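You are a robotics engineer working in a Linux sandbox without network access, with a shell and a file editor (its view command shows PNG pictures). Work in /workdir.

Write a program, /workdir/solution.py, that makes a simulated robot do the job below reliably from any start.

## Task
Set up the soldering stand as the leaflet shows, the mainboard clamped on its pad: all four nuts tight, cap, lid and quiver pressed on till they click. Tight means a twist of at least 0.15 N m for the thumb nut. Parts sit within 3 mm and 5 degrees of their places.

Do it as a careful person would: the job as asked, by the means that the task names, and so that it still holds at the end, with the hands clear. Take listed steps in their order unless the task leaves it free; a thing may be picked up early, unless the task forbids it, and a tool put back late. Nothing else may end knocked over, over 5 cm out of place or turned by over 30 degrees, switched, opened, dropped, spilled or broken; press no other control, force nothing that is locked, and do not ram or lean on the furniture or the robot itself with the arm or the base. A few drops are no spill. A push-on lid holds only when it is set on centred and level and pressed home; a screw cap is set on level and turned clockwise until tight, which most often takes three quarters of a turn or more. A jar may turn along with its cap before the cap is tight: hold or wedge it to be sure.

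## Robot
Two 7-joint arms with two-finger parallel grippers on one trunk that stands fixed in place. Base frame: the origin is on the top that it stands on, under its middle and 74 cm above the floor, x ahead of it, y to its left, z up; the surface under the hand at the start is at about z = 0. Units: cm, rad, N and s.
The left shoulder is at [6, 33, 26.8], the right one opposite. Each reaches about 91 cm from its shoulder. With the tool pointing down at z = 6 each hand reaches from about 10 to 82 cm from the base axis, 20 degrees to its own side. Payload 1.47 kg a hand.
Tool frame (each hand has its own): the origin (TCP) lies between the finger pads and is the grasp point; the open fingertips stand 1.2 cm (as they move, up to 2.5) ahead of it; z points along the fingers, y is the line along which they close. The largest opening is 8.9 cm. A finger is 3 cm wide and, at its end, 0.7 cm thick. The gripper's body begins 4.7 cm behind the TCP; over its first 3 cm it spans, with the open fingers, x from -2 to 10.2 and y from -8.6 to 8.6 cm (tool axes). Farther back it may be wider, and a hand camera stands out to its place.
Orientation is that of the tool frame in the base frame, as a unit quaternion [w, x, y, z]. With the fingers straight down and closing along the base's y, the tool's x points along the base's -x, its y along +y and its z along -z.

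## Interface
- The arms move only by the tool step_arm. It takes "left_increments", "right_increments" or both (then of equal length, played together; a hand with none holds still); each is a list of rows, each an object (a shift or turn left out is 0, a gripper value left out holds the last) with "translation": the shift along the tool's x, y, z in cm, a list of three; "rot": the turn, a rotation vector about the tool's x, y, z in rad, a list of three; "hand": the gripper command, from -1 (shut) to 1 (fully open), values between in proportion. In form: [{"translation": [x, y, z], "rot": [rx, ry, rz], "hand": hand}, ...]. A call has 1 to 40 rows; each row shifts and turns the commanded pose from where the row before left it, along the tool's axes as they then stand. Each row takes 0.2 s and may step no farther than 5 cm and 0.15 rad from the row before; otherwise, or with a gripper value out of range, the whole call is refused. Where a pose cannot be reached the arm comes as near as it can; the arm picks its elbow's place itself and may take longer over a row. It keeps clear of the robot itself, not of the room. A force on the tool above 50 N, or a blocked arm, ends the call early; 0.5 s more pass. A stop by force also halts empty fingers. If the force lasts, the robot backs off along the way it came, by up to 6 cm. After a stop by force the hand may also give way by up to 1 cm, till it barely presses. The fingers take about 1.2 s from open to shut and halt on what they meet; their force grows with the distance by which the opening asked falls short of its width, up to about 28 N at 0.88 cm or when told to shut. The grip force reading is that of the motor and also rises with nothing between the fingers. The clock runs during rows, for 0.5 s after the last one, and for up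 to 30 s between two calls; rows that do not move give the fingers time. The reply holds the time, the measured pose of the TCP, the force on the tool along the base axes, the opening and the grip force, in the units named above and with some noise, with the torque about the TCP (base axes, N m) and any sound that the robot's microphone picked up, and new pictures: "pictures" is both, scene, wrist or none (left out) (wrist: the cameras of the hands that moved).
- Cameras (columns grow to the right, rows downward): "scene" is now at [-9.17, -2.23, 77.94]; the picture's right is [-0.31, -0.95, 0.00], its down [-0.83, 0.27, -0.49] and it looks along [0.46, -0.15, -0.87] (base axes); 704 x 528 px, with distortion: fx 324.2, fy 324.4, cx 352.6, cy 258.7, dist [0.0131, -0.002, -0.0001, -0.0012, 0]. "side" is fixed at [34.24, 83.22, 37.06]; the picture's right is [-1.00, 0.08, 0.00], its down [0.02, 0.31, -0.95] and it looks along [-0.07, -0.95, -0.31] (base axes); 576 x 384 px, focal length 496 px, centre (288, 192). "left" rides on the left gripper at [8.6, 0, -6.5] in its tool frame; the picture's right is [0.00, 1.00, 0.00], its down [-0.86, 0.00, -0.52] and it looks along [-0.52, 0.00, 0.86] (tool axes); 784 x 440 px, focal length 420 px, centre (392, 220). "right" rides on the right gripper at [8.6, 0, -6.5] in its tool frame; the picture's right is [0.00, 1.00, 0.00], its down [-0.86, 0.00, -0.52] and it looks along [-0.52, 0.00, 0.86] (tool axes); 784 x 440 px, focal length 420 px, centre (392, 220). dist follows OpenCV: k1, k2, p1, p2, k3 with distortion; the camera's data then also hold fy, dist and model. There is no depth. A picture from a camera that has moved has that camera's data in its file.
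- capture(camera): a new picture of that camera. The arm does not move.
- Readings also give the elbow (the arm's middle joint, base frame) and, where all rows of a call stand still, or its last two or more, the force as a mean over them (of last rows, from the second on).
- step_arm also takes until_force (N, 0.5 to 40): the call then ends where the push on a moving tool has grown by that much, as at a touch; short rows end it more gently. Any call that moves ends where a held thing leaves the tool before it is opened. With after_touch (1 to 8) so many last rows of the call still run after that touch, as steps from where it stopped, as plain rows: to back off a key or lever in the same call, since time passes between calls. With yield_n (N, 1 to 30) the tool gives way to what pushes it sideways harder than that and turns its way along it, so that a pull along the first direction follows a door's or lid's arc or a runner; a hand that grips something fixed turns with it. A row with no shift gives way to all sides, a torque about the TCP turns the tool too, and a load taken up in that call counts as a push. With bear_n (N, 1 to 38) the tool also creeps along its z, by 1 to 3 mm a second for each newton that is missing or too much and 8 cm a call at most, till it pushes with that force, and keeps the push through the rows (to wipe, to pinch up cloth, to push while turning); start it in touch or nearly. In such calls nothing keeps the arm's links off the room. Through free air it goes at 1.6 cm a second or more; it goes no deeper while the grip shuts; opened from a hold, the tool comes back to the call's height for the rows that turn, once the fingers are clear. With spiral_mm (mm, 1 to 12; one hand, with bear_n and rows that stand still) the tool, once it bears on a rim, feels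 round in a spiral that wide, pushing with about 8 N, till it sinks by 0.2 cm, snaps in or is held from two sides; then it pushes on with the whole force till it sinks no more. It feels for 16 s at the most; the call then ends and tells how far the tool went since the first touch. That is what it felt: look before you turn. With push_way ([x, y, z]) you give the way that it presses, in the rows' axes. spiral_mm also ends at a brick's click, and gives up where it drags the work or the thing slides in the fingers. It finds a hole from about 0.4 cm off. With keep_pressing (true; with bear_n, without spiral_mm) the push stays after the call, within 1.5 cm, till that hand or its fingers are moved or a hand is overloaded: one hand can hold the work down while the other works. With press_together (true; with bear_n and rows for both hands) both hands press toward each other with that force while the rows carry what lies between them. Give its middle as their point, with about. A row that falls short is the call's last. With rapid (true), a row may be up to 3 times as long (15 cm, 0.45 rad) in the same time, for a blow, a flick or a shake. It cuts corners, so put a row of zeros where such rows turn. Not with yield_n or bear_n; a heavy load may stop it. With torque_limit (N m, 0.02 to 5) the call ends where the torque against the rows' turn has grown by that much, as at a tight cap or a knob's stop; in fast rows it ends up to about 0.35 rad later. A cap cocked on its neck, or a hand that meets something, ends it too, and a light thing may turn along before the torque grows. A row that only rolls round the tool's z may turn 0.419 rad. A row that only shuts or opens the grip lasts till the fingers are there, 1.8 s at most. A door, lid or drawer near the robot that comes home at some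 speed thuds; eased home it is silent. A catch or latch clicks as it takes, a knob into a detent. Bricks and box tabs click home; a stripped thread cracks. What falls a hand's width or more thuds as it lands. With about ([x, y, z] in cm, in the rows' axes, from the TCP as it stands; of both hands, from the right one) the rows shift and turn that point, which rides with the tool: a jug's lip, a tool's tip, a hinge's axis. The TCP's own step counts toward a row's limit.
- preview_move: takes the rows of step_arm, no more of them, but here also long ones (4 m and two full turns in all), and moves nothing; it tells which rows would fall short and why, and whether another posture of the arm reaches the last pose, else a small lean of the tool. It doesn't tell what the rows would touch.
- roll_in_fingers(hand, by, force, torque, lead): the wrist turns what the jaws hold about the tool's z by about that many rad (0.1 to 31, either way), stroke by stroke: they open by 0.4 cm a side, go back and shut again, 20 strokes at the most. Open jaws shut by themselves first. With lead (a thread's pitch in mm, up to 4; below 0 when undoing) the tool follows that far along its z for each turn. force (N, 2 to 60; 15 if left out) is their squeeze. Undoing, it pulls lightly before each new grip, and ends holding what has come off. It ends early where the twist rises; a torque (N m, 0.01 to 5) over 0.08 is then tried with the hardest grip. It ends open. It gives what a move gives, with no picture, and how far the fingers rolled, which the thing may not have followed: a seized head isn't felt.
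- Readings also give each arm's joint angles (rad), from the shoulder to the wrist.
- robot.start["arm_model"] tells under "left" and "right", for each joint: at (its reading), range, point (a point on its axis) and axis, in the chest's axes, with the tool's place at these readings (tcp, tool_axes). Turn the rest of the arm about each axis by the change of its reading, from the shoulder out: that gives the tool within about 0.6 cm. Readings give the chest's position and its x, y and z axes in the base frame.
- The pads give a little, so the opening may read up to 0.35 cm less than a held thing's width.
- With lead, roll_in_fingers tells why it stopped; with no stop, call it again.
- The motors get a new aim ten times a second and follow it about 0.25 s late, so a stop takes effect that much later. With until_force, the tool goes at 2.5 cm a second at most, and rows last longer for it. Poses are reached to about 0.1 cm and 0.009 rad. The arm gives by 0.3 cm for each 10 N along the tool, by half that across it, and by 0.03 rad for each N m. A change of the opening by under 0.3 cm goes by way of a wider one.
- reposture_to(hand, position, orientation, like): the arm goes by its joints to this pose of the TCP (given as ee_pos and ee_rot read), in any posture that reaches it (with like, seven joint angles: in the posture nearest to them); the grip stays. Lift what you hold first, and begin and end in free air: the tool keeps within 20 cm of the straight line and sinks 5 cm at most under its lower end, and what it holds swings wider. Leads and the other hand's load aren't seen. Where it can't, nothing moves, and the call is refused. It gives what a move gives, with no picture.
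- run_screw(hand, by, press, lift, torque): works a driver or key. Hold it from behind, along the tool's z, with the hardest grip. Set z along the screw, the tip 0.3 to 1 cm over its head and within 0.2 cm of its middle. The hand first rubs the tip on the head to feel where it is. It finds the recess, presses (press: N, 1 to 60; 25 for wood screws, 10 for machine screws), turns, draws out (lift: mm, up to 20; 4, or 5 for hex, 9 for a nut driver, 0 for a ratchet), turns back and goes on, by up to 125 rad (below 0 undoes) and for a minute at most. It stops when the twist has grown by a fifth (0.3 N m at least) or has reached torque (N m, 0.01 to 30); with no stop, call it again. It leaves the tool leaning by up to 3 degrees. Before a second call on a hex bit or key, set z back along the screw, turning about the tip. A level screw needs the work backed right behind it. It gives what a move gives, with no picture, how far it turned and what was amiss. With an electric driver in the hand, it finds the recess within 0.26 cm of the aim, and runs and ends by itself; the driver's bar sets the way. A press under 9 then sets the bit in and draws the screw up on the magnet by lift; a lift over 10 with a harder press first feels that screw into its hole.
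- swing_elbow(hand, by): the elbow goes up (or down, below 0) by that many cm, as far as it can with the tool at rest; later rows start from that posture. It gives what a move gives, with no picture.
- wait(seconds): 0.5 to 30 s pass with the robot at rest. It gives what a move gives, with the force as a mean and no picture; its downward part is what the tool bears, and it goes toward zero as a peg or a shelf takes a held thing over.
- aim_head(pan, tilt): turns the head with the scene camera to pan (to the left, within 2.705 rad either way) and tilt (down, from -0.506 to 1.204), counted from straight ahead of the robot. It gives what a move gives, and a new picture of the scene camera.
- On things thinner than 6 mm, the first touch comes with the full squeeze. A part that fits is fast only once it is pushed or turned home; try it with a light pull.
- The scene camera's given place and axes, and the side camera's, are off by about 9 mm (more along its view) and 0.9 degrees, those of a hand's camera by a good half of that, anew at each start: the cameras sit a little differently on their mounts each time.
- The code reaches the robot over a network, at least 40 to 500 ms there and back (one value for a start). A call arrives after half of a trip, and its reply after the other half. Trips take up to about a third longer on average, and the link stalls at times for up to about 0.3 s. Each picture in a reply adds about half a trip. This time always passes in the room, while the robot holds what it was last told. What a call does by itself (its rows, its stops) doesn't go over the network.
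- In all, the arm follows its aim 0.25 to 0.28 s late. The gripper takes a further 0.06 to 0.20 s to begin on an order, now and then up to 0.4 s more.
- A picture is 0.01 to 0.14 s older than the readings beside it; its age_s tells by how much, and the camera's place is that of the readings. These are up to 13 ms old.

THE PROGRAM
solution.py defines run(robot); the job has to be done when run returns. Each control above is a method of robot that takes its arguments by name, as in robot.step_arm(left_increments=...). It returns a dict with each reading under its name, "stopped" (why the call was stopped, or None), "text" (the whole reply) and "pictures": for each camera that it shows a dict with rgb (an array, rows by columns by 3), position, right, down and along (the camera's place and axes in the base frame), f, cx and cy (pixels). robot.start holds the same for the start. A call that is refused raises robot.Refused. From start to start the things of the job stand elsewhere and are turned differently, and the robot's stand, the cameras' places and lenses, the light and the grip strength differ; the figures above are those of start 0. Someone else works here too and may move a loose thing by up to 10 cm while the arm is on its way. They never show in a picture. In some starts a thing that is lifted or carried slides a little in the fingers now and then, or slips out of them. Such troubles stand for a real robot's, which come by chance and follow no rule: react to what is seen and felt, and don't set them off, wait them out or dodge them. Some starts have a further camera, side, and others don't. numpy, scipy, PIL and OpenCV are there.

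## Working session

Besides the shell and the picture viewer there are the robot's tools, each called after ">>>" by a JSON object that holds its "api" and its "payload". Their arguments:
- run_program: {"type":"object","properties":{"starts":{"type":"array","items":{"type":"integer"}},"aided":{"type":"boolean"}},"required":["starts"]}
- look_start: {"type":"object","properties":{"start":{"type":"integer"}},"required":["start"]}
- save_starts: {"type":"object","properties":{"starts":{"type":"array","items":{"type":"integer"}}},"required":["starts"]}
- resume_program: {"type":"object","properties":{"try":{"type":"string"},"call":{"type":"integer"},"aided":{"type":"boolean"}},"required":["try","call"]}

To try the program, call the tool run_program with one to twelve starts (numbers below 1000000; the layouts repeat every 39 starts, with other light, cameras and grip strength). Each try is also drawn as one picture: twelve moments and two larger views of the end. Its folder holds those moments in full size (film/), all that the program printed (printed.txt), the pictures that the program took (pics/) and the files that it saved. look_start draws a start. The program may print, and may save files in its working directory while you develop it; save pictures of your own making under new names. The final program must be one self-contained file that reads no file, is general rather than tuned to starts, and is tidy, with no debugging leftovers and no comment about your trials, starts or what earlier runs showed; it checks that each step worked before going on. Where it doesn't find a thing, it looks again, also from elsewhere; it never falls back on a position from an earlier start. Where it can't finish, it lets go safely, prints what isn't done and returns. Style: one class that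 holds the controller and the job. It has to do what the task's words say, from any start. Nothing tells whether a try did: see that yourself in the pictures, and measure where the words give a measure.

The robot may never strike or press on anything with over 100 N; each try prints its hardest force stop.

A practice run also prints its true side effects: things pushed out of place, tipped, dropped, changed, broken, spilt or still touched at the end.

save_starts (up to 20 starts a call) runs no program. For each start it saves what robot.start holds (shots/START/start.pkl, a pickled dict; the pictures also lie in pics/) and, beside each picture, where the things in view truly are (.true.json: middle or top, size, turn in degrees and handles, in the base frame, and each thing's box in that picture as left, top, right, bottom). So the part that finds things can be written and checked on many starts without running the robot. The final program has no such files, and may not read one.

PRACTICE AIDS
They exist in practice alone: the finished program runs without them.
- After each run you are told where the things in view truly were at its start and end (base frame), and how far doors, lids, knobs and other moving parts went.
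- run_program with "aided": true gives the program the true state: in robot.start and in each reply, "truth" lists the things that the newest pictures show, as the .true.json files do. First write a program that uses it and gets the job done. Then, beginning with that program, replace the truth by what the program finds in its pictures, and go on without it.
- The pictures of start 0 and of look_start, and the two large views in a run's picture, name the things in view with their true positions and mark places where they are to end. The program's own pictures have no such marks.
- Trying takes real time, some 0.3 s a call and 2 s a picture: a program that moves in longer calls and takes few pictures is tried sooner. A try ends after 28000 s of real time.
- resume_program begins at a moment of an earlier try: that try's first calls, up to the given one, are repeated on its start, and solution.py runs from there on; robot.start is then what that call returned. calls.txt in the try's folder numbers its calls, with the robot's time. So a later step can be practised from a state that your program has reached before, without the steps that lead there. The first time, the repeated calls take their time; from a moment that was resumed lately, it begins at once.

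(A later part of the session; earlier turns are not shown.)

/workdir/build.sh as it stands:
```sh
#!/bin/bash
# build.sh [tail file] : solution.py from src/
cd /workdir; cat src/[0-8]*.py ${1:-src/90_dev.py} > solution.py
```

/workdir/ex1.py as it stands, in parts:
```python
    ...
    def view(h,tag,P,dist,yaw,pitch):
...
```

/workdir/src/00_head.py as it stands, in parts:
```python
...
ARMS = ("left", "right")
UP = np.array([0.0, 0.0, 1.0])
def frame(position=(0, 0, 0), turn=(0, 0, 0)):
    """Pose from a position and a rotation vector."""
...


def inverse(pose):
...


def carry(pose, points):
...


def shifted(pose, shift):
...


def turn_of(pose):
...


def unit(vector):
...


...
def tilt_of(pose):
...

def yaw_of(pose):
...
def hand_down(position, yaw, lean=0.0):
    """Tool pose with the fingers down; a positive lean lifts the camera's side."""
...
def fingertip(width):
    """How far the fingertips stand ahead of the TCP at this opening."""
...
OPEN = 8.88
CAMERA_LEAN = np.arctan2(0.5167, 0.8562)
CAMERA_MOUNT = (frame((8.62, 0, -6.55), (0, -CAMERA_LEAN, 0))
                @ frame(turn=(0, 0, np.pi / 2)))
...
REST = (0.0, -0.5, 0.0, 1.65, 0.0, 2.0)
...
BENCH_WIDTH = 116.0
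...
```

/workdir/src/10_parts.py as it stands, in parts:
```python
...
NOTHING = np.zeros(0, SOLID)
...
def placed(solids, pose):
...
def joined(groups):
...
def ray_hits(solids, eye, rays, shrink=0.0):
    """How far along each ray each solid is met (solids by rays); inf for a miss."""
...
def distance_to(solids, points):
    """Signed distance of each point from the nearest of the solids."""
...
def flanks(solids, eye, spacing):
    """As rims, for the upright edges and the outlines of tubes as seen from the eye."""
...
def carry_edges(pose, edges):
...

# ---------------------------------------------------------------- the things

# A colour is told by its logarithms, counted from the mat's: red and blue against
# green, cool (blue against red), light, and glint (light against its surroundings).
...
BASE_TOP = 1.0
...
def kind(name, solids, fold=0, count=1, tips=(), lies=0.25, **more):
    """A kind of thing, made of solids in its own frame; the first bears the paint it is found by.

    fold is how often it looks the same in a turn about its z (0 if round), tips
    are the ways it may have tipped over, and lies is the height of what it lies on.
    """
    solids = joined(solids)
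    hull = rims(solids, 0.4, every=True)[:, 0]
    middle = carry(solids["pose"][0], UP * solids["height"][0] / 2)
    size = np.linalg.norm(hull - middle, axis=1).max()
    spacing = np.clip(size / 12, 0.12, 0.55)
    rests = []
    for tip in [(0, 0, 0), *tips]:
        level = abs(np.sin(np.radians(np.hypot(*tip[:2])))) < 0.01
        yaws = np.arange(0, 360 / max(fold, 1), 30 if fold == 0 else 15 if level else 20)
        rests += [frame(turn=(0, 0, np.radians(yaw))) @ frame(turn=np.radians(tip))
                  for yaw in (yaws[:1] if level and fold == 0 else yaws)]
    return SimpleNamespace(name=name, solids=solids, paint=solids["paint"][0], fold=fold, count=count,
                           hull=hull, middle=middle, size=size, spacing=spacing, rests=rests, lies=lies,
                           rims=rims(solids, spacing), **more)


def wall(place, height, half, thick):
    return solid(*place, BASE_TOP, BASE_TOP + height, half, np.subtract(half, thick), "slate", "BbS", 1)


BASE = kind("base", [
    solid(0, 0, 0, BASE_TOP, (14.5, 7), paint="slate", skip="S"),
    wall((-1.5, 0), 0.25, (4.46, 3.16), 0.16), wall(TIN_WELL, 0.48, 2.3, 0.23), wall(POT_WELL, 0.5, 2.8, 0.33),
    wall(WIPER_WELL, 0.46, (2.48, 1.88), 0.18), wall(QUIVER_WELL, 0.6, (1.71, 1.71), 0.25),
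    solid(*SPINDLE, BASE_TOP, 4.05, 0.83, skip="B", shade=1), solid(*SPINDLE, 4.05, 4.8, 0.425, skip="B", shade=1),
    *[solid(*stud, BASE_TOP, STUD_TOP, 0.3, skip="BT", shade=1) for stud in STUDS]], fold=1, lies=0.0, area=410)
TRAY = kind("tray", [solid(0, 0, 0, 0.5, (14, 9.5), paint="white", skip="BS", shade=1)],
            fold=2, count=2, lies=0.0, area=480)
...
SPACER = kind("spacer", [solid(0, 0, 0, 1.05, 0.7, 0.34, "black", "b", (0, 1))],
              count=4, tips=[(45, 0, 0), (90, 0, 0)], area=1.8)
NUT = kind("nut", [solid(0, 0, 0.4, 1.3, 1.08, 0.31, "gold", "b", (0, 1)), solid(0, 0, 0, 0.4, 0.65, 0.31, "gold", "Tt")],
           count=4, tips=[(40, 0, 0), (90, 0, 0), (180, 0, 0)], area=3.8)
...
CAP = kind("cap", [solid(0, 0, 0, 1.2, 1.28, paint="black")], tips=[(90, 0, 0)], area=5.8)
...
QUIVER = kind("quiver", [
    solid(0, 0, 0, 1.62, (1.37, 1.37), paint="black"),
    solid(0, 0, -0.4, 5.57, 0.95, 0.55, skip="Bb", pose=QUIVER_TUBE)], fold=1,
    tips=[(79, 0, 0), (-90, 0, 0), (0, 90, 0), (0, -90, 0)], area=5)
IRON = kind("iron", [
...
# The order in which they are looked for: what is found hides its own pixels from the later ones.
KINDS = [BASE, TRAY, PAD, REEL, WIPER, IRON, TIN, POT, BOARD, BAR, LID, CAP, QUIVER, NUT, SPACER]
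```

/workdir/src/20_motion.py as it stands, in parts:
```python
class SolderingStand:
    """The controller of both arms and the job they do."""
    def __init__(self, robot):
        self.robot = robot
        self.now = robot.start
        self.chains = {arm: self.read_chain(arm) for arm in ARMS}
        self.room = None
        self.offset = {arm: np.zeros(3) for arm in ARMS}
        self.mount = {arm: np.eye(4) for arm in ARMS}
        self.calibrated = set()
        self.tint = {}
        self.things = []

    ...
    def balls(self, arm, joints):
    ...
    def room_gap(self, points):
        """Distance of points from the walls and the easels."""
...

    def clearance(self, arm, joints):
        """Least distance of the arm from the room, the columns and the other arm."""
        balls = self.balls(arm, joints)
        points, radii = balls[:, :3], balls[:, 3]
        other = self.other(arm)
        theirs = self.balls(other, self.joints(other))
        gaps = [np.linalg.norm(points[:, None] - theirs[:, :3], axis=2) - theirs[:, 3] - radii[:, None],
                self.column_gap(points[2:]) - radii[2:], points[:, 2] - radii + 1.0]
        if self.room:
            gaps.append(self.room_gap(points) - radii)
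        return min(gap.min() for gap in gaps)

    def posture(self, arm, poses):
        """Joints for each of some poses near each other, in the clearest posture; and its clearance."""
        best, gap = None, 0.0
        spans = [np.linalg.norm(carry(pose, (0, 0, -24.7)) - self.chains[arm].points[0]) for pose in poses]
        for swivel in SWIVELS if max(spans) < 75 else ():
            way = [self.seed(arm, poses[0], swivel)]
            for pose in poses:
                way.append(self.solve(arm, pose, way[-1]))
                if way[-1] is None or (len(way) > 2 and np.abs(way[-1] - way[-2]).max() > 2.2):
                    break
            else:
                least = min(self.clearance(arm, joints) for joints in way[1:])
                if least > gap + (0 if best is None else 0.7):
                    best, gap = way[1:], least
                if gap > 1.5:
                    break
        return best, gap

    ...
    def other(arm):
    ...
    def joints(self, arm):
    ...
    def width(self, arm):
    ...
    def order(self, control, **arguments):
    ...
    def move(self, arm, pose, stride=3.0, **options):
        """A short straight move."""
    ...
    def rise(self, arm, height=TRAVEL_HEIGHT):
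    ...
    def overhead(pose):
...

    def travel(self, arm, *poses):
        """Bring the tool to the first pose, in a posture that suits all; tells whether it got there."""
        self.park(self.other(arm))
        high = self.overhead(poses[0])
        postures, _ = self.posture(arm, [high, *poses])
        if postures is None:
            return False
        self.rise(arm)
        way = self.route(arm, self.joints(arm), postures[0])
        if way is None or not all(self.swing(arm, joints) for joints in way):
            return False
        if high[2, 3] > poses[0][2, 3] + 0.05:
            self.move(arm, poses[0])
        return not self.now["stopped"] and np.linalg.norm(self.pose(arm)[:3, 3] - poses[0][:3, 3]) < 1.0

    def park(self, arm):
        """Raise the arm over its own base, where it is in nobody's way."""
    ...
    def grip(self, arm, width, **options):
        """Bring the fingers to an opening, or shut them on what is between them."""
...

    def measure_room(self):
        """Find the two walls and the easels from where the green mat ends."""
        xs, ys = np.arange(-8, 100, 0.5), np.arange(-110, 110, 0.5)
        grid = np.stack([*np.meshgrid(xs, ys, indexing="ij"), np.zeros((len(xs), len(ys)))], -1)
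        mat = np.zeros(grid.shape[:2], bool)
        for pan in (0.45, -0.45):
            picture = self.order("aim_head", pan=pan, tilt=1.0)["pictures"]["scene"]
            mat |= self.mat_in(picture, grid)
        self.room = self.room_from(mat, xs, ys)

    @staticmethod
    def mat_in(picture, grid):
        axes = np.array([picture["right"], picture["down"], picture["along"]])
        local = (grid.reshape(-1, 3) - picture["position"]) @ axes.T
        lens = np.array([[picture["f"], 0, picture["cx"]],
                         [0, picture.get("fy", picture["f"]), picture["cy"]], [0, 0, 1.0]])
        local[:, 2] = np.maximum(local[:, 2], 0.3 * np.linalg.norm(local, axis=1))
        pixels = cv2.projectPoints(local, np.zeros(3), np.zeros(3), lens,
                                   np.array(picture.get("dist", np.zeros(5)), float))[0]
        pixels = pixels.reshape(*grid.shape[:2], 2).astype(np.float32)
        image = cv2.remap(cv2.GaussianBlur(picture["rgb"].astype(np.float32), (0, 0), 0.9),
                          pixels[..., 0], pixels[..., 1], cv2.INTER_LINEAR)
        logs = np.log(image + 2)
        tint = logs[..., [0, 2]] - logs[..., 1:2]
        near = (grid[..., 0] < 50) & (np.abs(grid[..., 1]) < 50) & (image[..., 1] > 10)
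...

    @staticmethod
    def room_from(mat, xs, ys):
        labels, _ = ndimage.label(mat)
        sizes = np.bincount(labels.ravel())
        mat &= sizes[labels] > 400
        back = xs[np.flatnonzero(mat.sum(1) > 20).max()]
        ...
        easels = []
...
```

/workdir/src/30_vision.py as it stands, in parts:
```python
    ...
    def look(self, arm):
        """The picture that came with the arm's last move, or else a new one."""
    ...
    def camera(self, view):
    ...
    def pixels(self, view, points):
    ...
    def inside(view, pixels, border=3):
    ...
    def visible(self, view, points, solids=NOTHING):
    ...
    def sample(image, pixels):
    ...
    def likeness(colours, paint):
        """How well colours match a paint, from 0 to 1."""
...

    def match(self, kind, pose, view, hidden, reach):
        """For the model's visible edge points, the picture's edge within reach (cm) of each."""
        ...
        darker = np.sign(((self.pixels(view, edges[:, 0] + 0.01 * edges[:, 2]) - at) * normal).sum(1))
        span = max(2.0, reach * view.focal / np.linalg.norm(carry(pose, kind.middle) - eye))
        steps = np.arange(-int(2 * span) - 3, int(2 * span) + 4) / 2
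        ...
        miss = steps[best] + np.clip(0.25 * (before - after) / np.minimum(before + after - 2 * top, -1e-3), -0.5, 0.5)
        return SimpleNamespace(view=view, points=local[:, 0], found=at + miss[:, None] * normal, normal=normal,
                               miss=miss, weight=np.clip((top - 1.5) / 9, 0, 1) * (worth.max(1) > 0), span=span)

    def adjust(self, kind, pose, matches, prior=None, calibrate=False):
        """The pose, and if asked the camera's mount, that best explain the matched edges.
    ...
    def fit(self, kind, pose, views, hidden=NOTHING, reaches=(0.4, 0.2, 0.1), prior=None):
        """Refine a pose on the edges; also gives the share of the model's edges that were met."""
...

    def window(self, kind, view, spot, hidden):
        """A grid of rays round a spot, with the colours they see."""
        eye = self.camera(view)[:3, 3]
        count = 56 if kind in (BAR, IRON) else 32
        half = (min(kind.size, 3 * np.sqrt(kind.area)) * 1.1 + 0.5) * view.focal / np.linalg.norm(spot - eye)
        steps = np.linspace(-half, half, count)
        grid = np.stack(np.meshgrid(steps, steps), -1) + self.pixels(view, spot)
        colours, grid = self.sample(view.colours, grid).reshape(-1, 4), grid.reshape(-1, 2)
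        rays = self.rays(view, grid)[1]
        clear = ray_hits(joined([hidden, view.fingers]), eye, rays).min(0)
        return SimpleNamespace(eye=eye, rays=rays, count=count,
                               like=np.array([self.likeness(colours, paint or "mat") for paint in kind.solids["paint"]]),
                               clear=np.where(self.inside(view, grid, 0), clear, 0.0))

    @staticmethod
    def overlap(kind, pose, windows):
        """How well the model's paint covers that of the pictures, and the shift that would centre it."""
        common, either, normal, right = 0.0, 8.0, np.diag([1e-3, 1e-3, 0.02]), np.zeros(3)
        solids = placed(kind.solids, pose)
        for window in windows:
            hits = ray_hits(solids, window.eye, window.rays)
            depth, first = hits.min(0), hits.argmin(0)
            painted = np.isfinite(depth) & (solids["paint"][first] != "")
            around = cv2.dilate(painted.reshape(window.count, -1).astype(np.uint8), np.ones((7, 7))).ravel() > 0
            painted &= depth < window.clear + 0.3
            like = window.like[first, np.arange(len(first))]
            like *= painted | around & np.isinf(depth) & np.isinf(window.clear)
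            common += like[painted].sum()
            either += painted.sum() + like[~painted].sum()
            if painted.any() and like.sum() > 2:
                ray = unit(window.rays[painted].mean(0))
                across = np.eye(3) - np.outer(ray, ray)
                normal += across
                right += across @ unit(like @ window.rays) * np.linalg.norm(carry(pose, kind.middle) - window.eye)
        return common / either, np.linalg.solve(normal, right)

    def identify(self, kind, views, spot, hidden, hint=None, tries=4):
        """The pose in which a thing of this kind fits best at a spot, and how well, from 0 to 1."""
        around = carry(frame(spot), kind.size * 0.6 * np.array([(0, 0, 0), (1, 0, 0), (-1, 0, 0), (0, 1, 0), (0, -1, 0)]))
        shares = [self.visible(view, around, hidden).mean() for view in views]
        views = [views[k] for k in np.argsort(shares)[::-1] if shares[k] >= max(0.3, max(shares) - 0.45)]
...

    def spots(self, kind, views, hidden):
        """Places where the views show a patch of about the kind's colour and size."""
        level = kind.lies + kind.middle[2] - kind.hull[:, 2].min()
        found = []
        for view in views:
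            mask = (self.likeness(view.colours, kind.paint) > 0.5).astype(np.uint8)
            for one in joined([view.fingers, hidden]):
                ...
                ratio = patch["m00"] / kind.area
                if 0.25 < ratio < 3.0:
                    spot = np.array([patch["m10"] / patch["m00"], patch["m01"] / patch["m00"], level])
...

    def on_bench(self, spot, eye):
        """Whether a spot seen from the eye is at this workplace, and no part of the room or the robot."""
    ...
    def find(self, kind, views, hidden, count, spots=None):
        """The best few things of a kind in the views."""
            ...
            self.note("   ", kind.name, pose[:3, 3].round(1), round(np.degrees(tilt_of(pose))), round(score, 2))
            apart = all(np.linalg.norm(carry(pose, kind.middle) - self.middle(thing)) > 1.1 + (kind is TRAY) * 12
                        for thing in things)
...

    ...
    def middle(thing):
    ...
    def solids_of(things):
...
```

View /workdir/view/a.png

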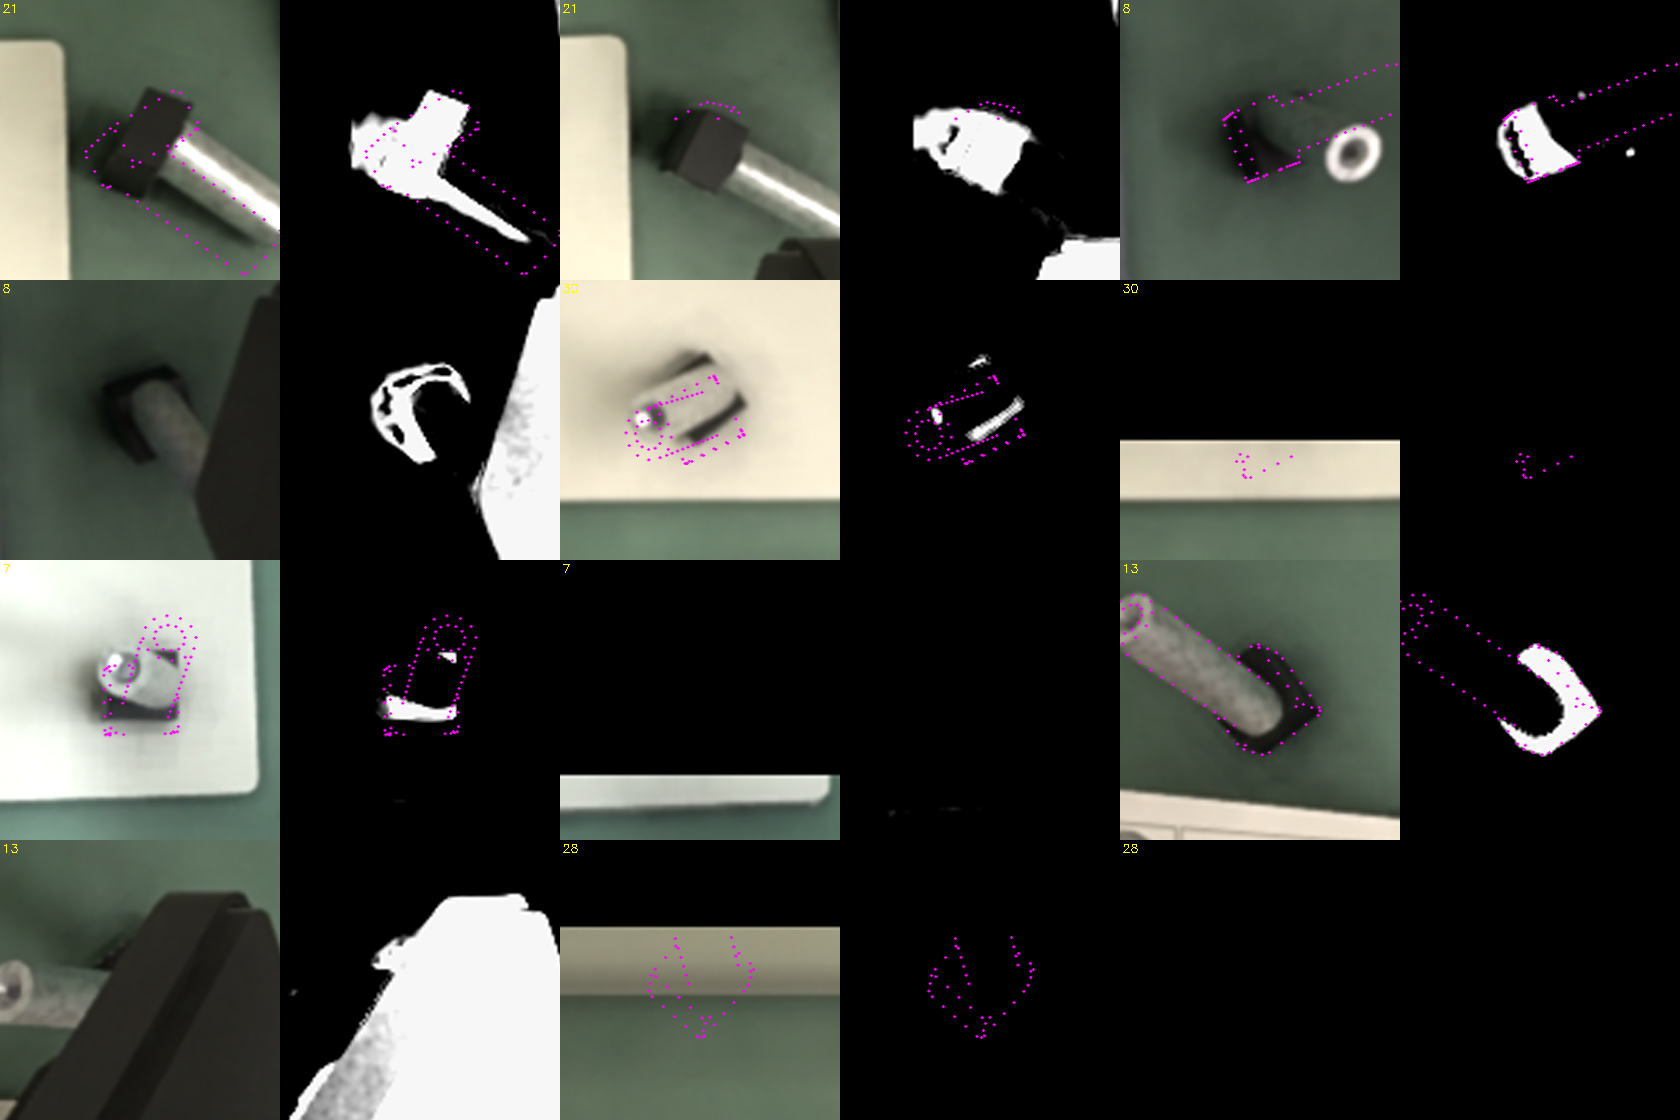

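```bash
cd /workdir; python3 - <<'E'
s=open('src/30_vision.py').read()
a=s.index("    def window(");b=s.index("    def spots(")
s=s[:a]+'''    def window(self, kind, view, spot, hidden):
        """The picture round a spot, in cells: their rays, colours and the ways of their edges."""
        eye, centre = self.camera(view)[:3, 3], self.pixels(view, spot)
        cell = max(0.8, (kind.size + 0.2) * view.focal / np.linalg.norm(spot - eye) / (CELLS - 4))
        steps = np.arange(-CELLS - SLIDE, CELLS + SLIDE + 1) * cell
        grid = np.stack(np.meshgrid(steps, steps), -1) + centre
        rays = self.rays(view, grid.reshape(-1, 2))[1]
        clear = ray_hits(joined([hidden, view.fingers]), eye, rays).min(0).reshape(grid.shape[:2])
        clear[~self.inside(view, grid, 0)] = 0.0
        free = clear > np.linalg.norm(spot - eye) - 0.5
        image = self.sample(cv2.GaussianBlur(view.image, (0, 0), 0.4 * cell), grid)
        down, across = np.gradient(image, axis=(0, 1))
        ways = np.dstack([(across ** 2 - down ** 2).sum(2), 2 * (across * down).sum(2)])
        ways *= free[..., None] / (np.linalg.norm(ways, axis=2, keepdims=True) + 30 * min(cell, 3))
        colours = self.sample(view.colours, grid)
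        like = np.dstack([self.likeness(colours, paint) for paint in kind.paints])
        layers = np.dstack([cv2.GaussianBlur(ways, (0, 0), 0.7), like * free[..., None]])
        return SimpleNamespace(view=view, eye=eye, centre=centre, cell=cell, clear=clear, like=like,
                               rays=rays.reshape(*clear.shape, 3), layers=np.float32(layers))

    @staticmethod
    def render(kind, pose, eye, rays):
        """For a grid of rays: where the model is met, which paints show, and the ring round them."""
        hits = ray_hits(placed(kind.solids, pose), eye, rays.reshape(-1, 3)).reshape(-1, *rays.shape[:2])
        depth, paint = hits.min(0), kind.solids["paint"][hits.argmin(0)]
        painted = np.dstack([np.isfinite(depth) & (paint == one) for one in kind.paints])
        ring = (cv2.dilate(np.uint8(painted.any(2)), np.ones((7, 7))) > 0) & np.isinf(depth)
        return depth, painted, ring

    def overlap(self, kind, pose, windows):
        """How well the model's paint and that of the pictures cover each other."""
        common, either = 0.0, 8.0
        for window in windows:
            depth, painted, ring = self.render(kind, pose, window.eye, window.rays)
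            painted &= (depth < window.clear + 0.3)[..., None]
            common += window.like[painted].sum()
            either += painted.sum() + window.like[ring & np.isinf(window.clear), 0].sum()
        return common / either

    def slide(self, kind, pose, window):
        """How well the model agrees with a window at each small shift across it."""
        _, painted, ring = self.render(kind, pose, window.eye, window.rays[SLIDE:-SLIDE, SLIDE:-SLIDE])
        pattern = np.zeros((*ring.shape, 2 + len(kind.paints)), np.float32)
        pattern[..., 2:] = 0.7 * painted / (painted.sum() + 5)
        pattern[..., 2] -= 0.5 * ring / (ring.sum() + 5)
        _, at, along, _ = self.outline(kind, pose, window.view, None)
        u, v = np.clip(np.round((at - window.centre) / window.cell).astype(int) + CELLS, 0, 2 * CELLS).T
        ways = np.c_[along[:, 1] ** 2 - along[:, 0] ** 2, -2 * along[:, 0] * along[:, 1]]
        np.add.at(pattern[..., :2], (v, u), ways / (len(ways) + 5))
        return cv2.matchTemplate(window.layers, pattern, cv2.TM_CCORR)

    def guesses(self, kind, windows, spot, count):
        """The most likely ways for a thing to rest near a spot."""
        side = np.arange(-SLIDE + 2, SLIDE - 1) * (kind.size + 0.2) / (CELLS - 4)
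        levels = np.unique([0, 0.25, 0.5, 0.75, 1.0, kind.lies] if kind.lies else [0.0])
        shifts = np.stack(np.meshgrid(side, side, levels - kind.lies), -1).reshape(-1, 3)
        cells = [(self.pixels(one.view, spot + shifts) - one.centre) / one.cell + SLIDE for one in windows]
        unlikely = 0.04 * np.abs(shifts[:, 2])
        ranked = []
        for rest in kind.rests:
            pose = shifted(rest, (*(spot - carry(rest, kind.middle))[:2], kind.lies))
            agreement = np.mean([self.sample(self.slide(kind, pose, window), at[None])[0]
                                 for window, at in zip(windows, cells)], axis=0) - unlikely
            ranked.append((agreement.max() - 0.05 * min(tilt_of(pose), 1.5), shifted(pose, shifts[agreement.argmax()])))
        kept = []
        for _, pose in sorted(ranked, key=lambda entry: -entry[0]):
            if len(kept) < count and all(np.linalg.norm(turn_of(pose @ inverse(other))) > 0.3 for other in kept):
                kept.append(pose)
        return kept

    def judge(self, kind, guess, windows, hidden):
        """Fit a guess to the windows' pictures; gives the pose and a score from 0 to 1."""
        prior = guess, np.eye(4), np.array([0, 0, 20, 30 * kind.size ** 2, 30 * kind.size ** 2, 0])
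        pose, met = self.fit(kind, guess, [window.view for window in windows], hidden,
                             (max(0.3, kind.size / 12), 0.3, 0.15, 0.1), prior)
        lowest = carry(pose, kind.hull)[:, 2].min()
        afloat = max(0.0, -0.3 - lowest, lowest - max(kind.lies, BASE_TOP) - 0.4)
        return pose, (met + self.overlap(kind, pose, windows)) / 2 - 0.2 * afloat - 0.03 * min(tilt_of(pose), 1.5)

    def windows(self, kind, views, spot, hidden):
        """Windows on a spot in the few views that show it best."""
        around = spot + 0.5 * kind.size * np.array([(0, 0, 0), (1, 0, 0), (-1, 0, 0), (0, 1, 0), (0, -1, 0)])
        shares = [self.visible(view, around, shifted_down(hidden)).mean() for view in views]
        views = [views[k] for k in np.argsort(shares)[::-1] if shares[k] >= max(0.3, max(shares) - 0.3)]
        views = [view for view in views if view.arm == views[0].arm or len(self.calibrated) == 2]
        return [self.window(kind, view, spot, hidden) for view in views[:3]]

    def identify(self, kind, views, spot, hidden, tries=3):
        """The pose in which a thing of this kind fits best near a spot, and its score."""
        windows = self.windows(kind, views, spot, hidden)
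        if not windows:
            return frame(spot), 0.0
        return max((self.judge(kind, guess, windows, hidden) for guess in self.guesses(kind, windows, spot, tries)),
                   key=lambda result: result[1])

'''.replace("shifted_down(hidden)","NOTHING")+s[b:]
a=s.index("    def match(");b=s.index("        span = max(2.0")
s=s[:a]+'''    def outline(self, kind, pose, view, hidden):
        """The model's edge points that show: in its own frame, as pixels, and their ways in the picture."""
        eye = self.camera(view)[:3, 3]
        local = np.concatenate([kind.rims, flanks(kind.solids, carry(inverse(pose), eye), kind.spacing)])
        edges, own = carry_edges(pose, local), placed(kind.solids, pose)
        if hidden is None:
            shows = ray_hits(own, eye, edges[:, 0] - eye, 0.012).min(0) > 1
        else:
            shows = self.visible(view, edges[:, 0], joined([own, hidden]))
        at, ahead, aside = np.moveaxis(self.pixels(view, edges[shows, :1] + edges[shows] * [[0], [0.01], [0.01]]), 1, 0)
        return local[shows, 0], at, unit(ahead - at), aside - at

    def match(self, kind, pose, view, hidden, reach):
        """For the model's visible edge points, the picture's edge within reach (cm) of each."""
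        points, at, along, darker = self.outline(kind, pose, view, hidden)
        if len(points) == 0:
            return None
        eye, normal = self.camera(view)[:3, 3], along[:, ::-1] * [-1, 1]
        darker = np.sign((darker * normal).sum(1))
'''+s[b:]
s=s.replace("points=local[:, 0], found","points=points, found")
s=s.replace("level = kind.lies + kind.middle[2] - kind.hull[:, 2].min()","level = kind.lies + carry(kind.rests[0], kind.middle)[2]")
s=s.replace("self.likeness(view.colours, kind.paint)","self.likeness(view.colours, kind.paints[0])")
s=s.replace("if 0.25 < ratio < 3.0","if 0.2 < ratio < 5.0")
open('src/30_vision.py','w').write(s)
s=open('src/10_parts.py').read()
a=s.index("        yaws = np.arange(");b=s.index("def wall(")
s=s[:a]+'''        for yaw in np.arange(0, 360 / max(fold, 1), 10 if fold else 360 if level else 24):
            rest = frame(turn=(0, 0, np.radians(yaw))) @ frame(turn=np.radians(tip))
            rests.append(shifted(rest, -UP * carry(rest, hull)[:, 2].min()))
    paints = [paint for paint in dict.fromkeys(solids["paint"]) if paint]
    return SimpleNamespace(name=name, solids=solids, paints=paints, fold=fold, count=count,
                           hull=hull, middle=middle, size=size, spacing=spacing, rests=rests, lies=lies,
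                           rims=rims(solids, spacing), **more)


'''+s[b:]
s=s.replace("LID, CAP, QUIVER, NUT, SPACER]","LID, CAP, NUT, SPACER, QUIVER]").replace("(0, -90, 0)], area=5)","(0, -90, 0)], area=4)")
open('src/10_parts.py','w').write(s)
E
cat >> src/00_head.py <<'E'
# A model is compared with a picture on so many cells each way, and slid across it by so many.
CELLS, SLIDE = 20, 9
E
./build.sh; cd tools; python3 t_surv.py 8 27 30 21 7
```

```text
8 13 base:0.80 tray:0.83,0.74(0.73) pad:0.88 reel:0.84 wiper:0.83 iron:0.72 tin:0.70(0.65) pot:0.83(0.44) mainboard:0.73(0.67) bar:0.84,0.81(0.37) lid:0.66(0.23) cap:0.71(0.54) nut:0.90,0.82,0.78,0.71(0.55) spacer:0.84,0.76,0.72,0.68(0.59) quiver:0.65(0.36)
27 13 base:0.68(0.67) tray:0.65,0.58(0.57) pad:0.87 reel:0.83 wiper:0.89 iron:0.72 tin:0.69(0.32) pot:0.80(0.4) mainboard:0.67(0.54) bar:0.82,0.80(0.73) lid:0.68(0.24) cap:0.76(0.58) nut:0.85,0.77,0.68,0.67(0.43) spacer:0.79,0.63,0.58,0.53(0.48) quiver:0.67(0.64)
30 12 base:0.80 tray:0.85,0.67(0.1) pad:0.92 reel:0.82 wiper:0.90 iron:0.81 tin:0.75(0.66) pot:0.84(0.54) mainboard:0.75(0.63) bar:0.84,0.84(0.83) lid:0.70(0.29) cap:0.72(0.49) nut:0.86,0.83,0.82,0.76(0.56) spacer:0.81,0.80,0.70,0.67(0.43) quiver:0.69(0.43)
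21 12 base:0.86 tray:0.83,0.75 pad:0.90 reel:0.89 wiper:0.92 iron:0.79 tin:0.88(0.68) pot:0.87(0.43) mainboard:0.80(0.53) bar:0.88,0.86(0.75) lid:0.76(0.31) cap:0.89(0.6) nut:0.90,0.88,0.87,0.51(0.45) spacer:0.86,0.86,0.84,0.83(0.56) quiver:0.49(0.48)
7 9 base:0.82 tray:0.84,0.68(0.11) pad:0.92 reel:0.83 wiper:0.82 iron:0.79 tin:0.86(0.76) pot:0.89(0.4) mainboard:0.71(0.57) bar:0.83,0.78(0.78) lid:0.73(0.27) cap:0.82(0.53) nut:0.87,0.85,0.85,0.83(0.57) spacer:0.88,0.80,0.72,0.71(0.59) quiver:0.67(0.32)
```

View /workdir/view/a.png

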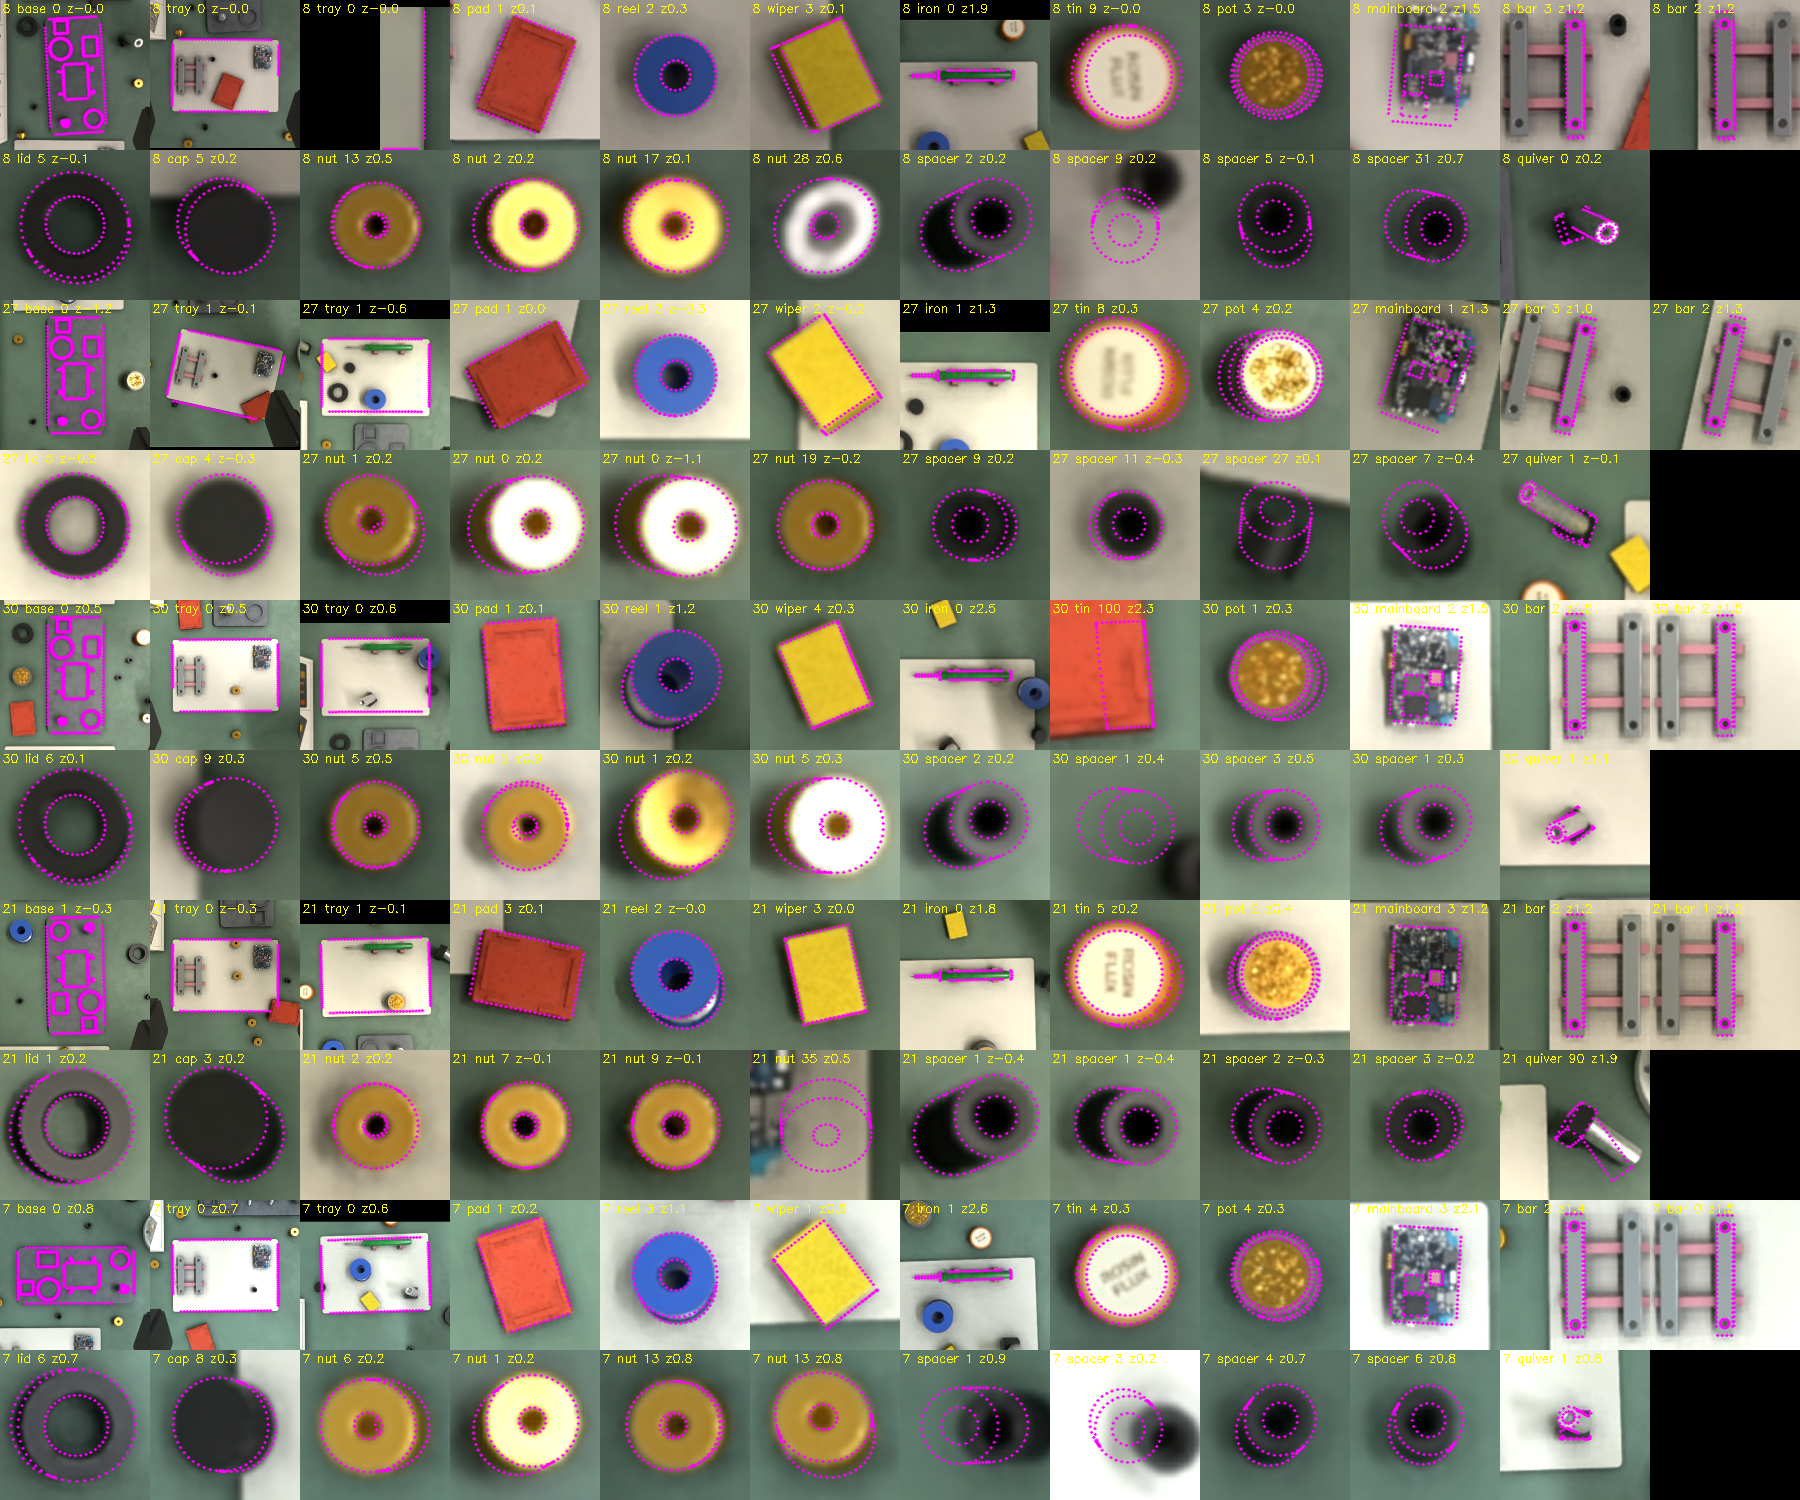

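```bash
cd /workdir; df -h . | tail -1; du -sh runs; python3 - <<'E'
s=open('src/20_motion.py').read()
a=s.index("    def measure_room(");b=s.index("    @staticmethod\n    def mat_in")
s=s[:a]+'''    def measure_room(self):
        """Find the two walls and the easels from where the green mat ends."""
        self.mat = np.zeros(FLOOR.shape[:2], bool)
        for pan in (0.45, -0.45):
            self.mat |= self.mat_in(self.order("aim_head", pan=pan, tilt=1.0)["pictures"]["scene"])
        self.room = self.room_from(self.mat)

'''+s[b:]
s=s.replace("def mat_in(picture, grid):\n","def mat_in(picture):\n        \"\"\"Which points of the floor grid the head camera shows as mat.\"\"\"\n")
a=s.index("    def mat_in");s=s[:a]+s[a:].replace("grid.","FLOOR.").replace("grid[","FLOOR[").replace("FLOOR.\"\"\"","grid.\"\"\"")
s=s.replace("def room_from(mat, xs, ys):\n","def room_from(mat):\n        xs, ys = FLOOR[:, 0, 0], FLOOR[0, :, 1]\n").replace("mat &= sizes[labels] > 400","mat = mat & (sizes[labels] > 400)")
s=s.replace("        self.room = None\n","        self.room = self.mat = self.base = None\n        self.fixtures = NOTHING\n")
s=s.replace('''    def travel(self, arm, *poses):
        """Bring the tool to the first pose, in a posture that suits all; tells whether it got there."""
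        self.park(self.other(arm))
''','''    def travel(self, arm, *poses, pictures="none"):
        """Bring the tool to the first pose, in a posture that suits all; tells whether it got there."""
        self.park(self.other(arm))
''').replace("            self.move(arm, poses[0])\n","            self.move(arm, poses[0], pictures=pictures)\n")
s=s.replace('''        theirs = self.balls(other, self.joints(other))
''','''        theirs = self.balls(other, np.r_[REST, 0] if self.planning else self.joints(other))
''') if 0 else s
s=s.replace("    def clearance(self, arm, joints):\n        \"\"\"Least distance of the arm from the room, the columns and the other arm.\"\"\"","    def clearance(self, arm, joints, parked=False):\n        \"\"\"Least distance of the arm from the room, the columns and the other arm, as it is or parked.\"\"\"")
s=s.replace("self.balls(other, self.joints(other))","self.chains[other].parked if parked else self.balls(other, self.joints(other))")
s=s.replace("least = min(self.clearance(arm, joints) for joints in way[1:])","least = min(self.clearance(arm, joints, parked=True) for joints in way[1:])")
s=s.replace("        self.room = self.mat =","        for arm in ARMS:\n            self.chains[arm].parked = self.balls(arm, np.r_[REST, 0])\n        self.room = self.mat =")
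open('src/20_motion.py','w').write(s)
s=open('src/30_vision.py').read()
s=s.replace('''        afloat = max(0.0, -0.3 - lowest, lowest - max(kind.lies, BASE_TOP) - 0.4)
''','''        afloat = max(0.0, -0.3 - lowest, lowest - max(kind.lies, BASE_TOP) - 0.4)
        afloat += 5 * max(0.0, 0.3 - distance_to(hidden, carry(pose, kind.middle))) * (kind is not TRAY)
''')
s=s.replace('''            apart = all(''','''            apart = self.room_gap(carry(pose, kind.hull)).min() > -1.5 and all(''')
open('src/30_vision.py','w').write(s)
s=open('src/10_parts.py').read()
s=s.replace('''

# ---------------------------------------------------------------- the things''','''

def hand_points(width):
    """Points on the fingers' ends and on the underside of the gripper's body, in tool axes."""
    tip = fingertip(width)
    ends = [(x, side * (width / 2 + out), tip - back) for x in np.linspace(-1.5, 1.5, 5) for side in (-1, 1)
            for back, thick in ((0, 0.7), (1.1, 0.7), (2.2, 1.25), (4.0, 1.4)) for out in (0, thick)]
    body = [(x, y, -4.7) for x in (-2, 0, 2) for y in np.linspace(-1, 1, 9) * (4.5 + width / 2.2)]
    body += [(x, y, -4.7) for x in (4, 6, 8, 10.2) for y in (-2.5, 0, 2.5)]
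    body += [(x, y, z) for x in (-4.3, 4.3) for y in (-2, 0, 2) for z in (-11, -14)]
    return np.array(ends + body, float)


# ---------------------------------------------------------------- the things''')
open('src/10_parts.py','w').write(s)
E
cat >> src/00_head.py <<'E'
FLOOR = np.stack(np.meshgrid(np.arange(-8, 100, 0.5), np.arange(-110, 110, 0.5), [0.0], indexing="ij"), -1)[:, :, 0]
E
cat > src/40_survey.py <<'E'

    # ------------------------------------------------------------ looking round

    def obstacles(self, but=None, near=None):
        """Solids of all that stands on the bench, or of that near a point."""
        solids = joined([self.fixtures, self.solids_of(thing for thing in self.things if thing is not but)])
        if near is None:
            return solids
        size = np.hypot(np.linalg.norm(solids["half"], axis=1), solids["height"])
        return solids[np.linalg.norm(solids["pose"][:, :2, 3] - near[:2], axis=1) < size + 17]

    def hand_gap(self, poses, width, solids):
        """For each tool pose, the least distance of the hand from the bench and from some solids."""
        poses = np.reshape(poses, (-1, 4, 4))
        points = hand_points(width) @ poses[:, :3, :3].transpose(0, 2, 1) + poses[:, None, :3, 3]
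        return np.minimum(distance_to(solids, points), points[..., 2]).min(1)

    def arms_for(self, point):
        """Both arms, first the one to which a point lies handier."""
        return sorted(ARMS, key=lambda arm: abs(np.linalg.norm(point[:2] - self.chains[arm].points[0, :2]) - 42))

    @staticmethod
    def aimed(point, yaw, lean, distance):
        """The tool pose whose camera looks at a point from a distance."""
        pose = hand_down((0, 0, 0), yaw, lean)
        return shifted(pose, point - carry(pose @ CAMERA_MOUNT, (0, -0.06 * distance, distance)))

    def vantages(self, arm, point, distance, count, apart, leans=(0.0, 0.5, 0.9, -0.25), but=None):
        """Some poses that the arm can take to see a point from ways well apart."""
        outward = np.arctan2(*(point - self.chains[arm].points[0])[1::-1])
        solids, chosen = self.obstacles(but, point), []
        for lean, more in [(lean, more) for more in (0, 6, 14) for lean in leans]:
            for turn in (1.9, 4.4, 3.14, 0.9, 5.4, 2.5, 3.8, 1.4, 4.9, 0.4, 5.9):
                pose = self.aimed(point, outward + turn + np.pi, lean, distance + more)
                eye = (pose @ CAMERA_MOUNT)[:3, 3]
                if (all(apart(pose @ CAMERA_MOUNT, other @ CAMERA_MOUNT) for other in chosen)
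                        and self.on_bench(point + UP, eye) and ray_hits(solids, eye, point[None] + UP - eye).min(initial=9) > 0.9
                        and self.hand_gap([pose, self.overhead(pose)], OPEN, self.obstacles(near=point)).min() > 2.0
                        and self.posture(arm, [self.overhead(pose), pose])[1] > 0.8):
                    chosen.append(pose)
                    if len(chosen) == count:
                        return chosen
        return chosen

    def views_from(self, arm, poses):
        if poses and self.width(arm) < OPEN - 0.5:
            self.rise(arm)
            self.grip(arm, OPEN)
        return [self.look(arm) for pose in poses if self.travel(arm, pose, pictures="wrist")]

    def views_on(self, point, but=None, distance=21.0):
        """Two close views of a point, or as many as can be had."""
        def apart(one, other):
            return one[:3, 2] @ other[:3, 2] < 0.82

        views = []
        for arm in self.arms_for(point):
            poses = self.vantages(arm, point, distance, 2, apart, but=but)
            views += self.views_from(arm, poses[:2 - len(views)])
            if len(views) == 2:
                break
        return views

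    def sweep(self, aside=0.0):
        """Pictures straight down from high up, along the whole workplace."""
        views = []
        for y in self.room.right + np.linspace(18, BENCH_WIDTH - 4, 7):
            point = np.array([self.room.back - 41 + aside, y, 0.0])
            for arm in self.arms_for(point) if abs(y) > 15 else [ARMS[int(y < 0)], ARMS[int(y >= 0)]]:
                got = self.views_from(arm, [self.aimed(point, np.pi / 2, CAMERA_LEAN, 46.0)])
                views += got
                if got:
                    break
        return views

    def map_mat(self, views):
        """Let the hand cameras' view of the mat, and so of the room, replace the head's."""
        seen, mat = np.zeros((2, *self.mat.shape), bool)
        for view in views:
            shows = self.visible(view, FLOOR.reshape(-1, 3)).reshape(mat.shape)
            seen |= shows
            mat |= shows & (self.likeness(self.sample(view.colours, self.pixels(view, FLOOR)), "mat") > 0.5)
        self.mat = np.where(seen, ndimage.binary_opening(mat, np.ones((3, 3))), self.mat)
        self.room = self.room_from(self.mat)

    def calibrate(self, arm):
        """Find how a hand's camera sits on its mount, from pictures of the base taken at many angles."""
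        def apart(one, other):
            return np.linalg.norm(turn_of(one @ inverse(other))) > 0.85

        middle = self.middle(self.base)
        poses = self.vantages(arm, middle, 27.0, 4, apart, leans=(0.0, 0.3))
        poses += self.vantages(arm, middle, 27.0, 6 - len(poses), apart, leans=(1.0, 0.7))
        outward = np.arctan2(*(middle - self.chains[arm].points[0])[1::-1])
        poses.sort(key=lambda pose: (np.arctan2(pose[1, 0], pose[0, 0]) - outward + np.pi) % (2 * np.pi))
        return self.solve_mount(self.views_from(arm, poses))

    def solve_mount(self, views):
        pose, loose = self.base.pose, (self.base.pose, np.eye(4), np.array([0, 0, 10, 2e4, 2e4, 0]))
        fits = [self.fit(BASE, pose, [view], reaches=(1.8, 1.4, 1.0, 0.6, 0.4, 0.2, 0.1), prior=loose) for view in views]
        matches = [self.match(BASE, own, view, NOTHING, 0.1) for view, (own, met) in zip(views, fits) if met > 0.45]
        self.note("calibration", [round(met, 2) for _, met in fits])
        if len(matches) < 3:
            return False
        for span in (60.0, 12.0, 4.0):
            for match in matches:
                match.span = span
            pose = self.adjust(BASE, pose, matches, calibrate=True)
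        for reach in (0.3, 0.15, 0.1):
            pose = self.adjust(BASE, pose, [self.match(BASE, pose, view, NOTHING, reach) for view in views], calibrate=True)
        met = self.fit(BASE, pose, views, reaches=())[1]
        self.note(views[0].arm, "mount", self.mount[views[0].arm][:3, 3].round(2), turn_of(self.mount[views[0].arm]).round(4),
                  "base", pose[:3, 3].round(3), turn_of(pose).round(4), round(met, 2))
        if met > 0.5:
            self.base.pose = frame((*pose[:2, 3], 0), (0, 0, yaw_of(pose)))
            self.calibrated.add(views[0].arm)
        return met > 0.5

    def take_stock(self, views):
        """Find all that is still missing in the views of a sweep."""
        for kind in KINDS:
            missing = kind.count - sum(thing.kind is kind for thing in self.things)
            if missing:
                self.things += self.find(kind, views, self.solids_of(self.things), missing)
E
cat > src/90_dev.py <<'E'

    def note(self, *a):
        print(round(self.now['t'], 1), *a)


import json as _json
_LOG = []
_look = SolderingStand.look
def _dev_look(self, arm):
    import sys
    view = _look(self, arm)
    _LOG.append(dict(arm=arm, width=self.width(arm), position=list(map(float, self.now['pictures'][arm]['position'])), t=self.now['t'],
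                     tag=getattr(self, 'tag', ''), caller=sys._getframe(1).f_code.co_name))
    _json.dump(_LOG, open('looks.json', 'w'))
    return view
SolderingStand.look = _dev_look
def _dump(s, name):
    import pickle
    pickle.dump(dict(room=s.room.__dict__, mat=s.mat, mount=s.mount, tint=s.tint, fixtures=s.fixtures, offset=s.offset,
                     things=[dict(t.__dict__, kind=t.kind.name) for t in s.things]), open(name, 'wb'))
np.set_printoptions(suppress=True, linewidth=200)
E
cat > ex3.py <<'E'
def run(robot):
    import time
    s=SolderingStand(robot)
    try:
        for a in ARMS: s.park(a)
        s.measure_room(); print(s.room)
        s.tag='sweep';V=s.sweep(); s.map_mat(V); print(s.room)
        s.things=s.find(BASE,V,NOTHING,1); s.base=s.things[0]
        for a in ARMS: s.tag='cal';s.calibrate(a)
        t=time.process_time();s.take_stock(V);print('cpu',time.process_time()-t)
        _dump(s,'state0.pkl')
        for i,t in sorted(enumerate(s.things),key=lambda e:e[1].pose[1,3]):
            if t.kind in (BASE,TRAY): continue
            s.tag=f'{t.kind.name} {i}';W=s.views_on(s.middle(t),t)
            pose,sc=s.identify(t.kind,W,s.middle(t),s.solids_of(o for o in s.things if o is not t))
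            s.note(s.tag,[v.arm for v in W],pose[:3,3].round(2),round(np.degrees(tilt_of(pose))),round(np.degrees(yaw_of(pose))),round(sc,2),'survey',t.pose[:3,3].round(2),round(t.score,2))
        print('cpu',time.process_time())
    finally: print(' '*3000)
E
cat src/90_dev.py ex3.py > /tmp/tail.py; ./build.sh /tmp/tail.py; python3 -c "import solution"
```

```text
/dev/vda        252G  1.9G   80G   3% /
314M	runs
```

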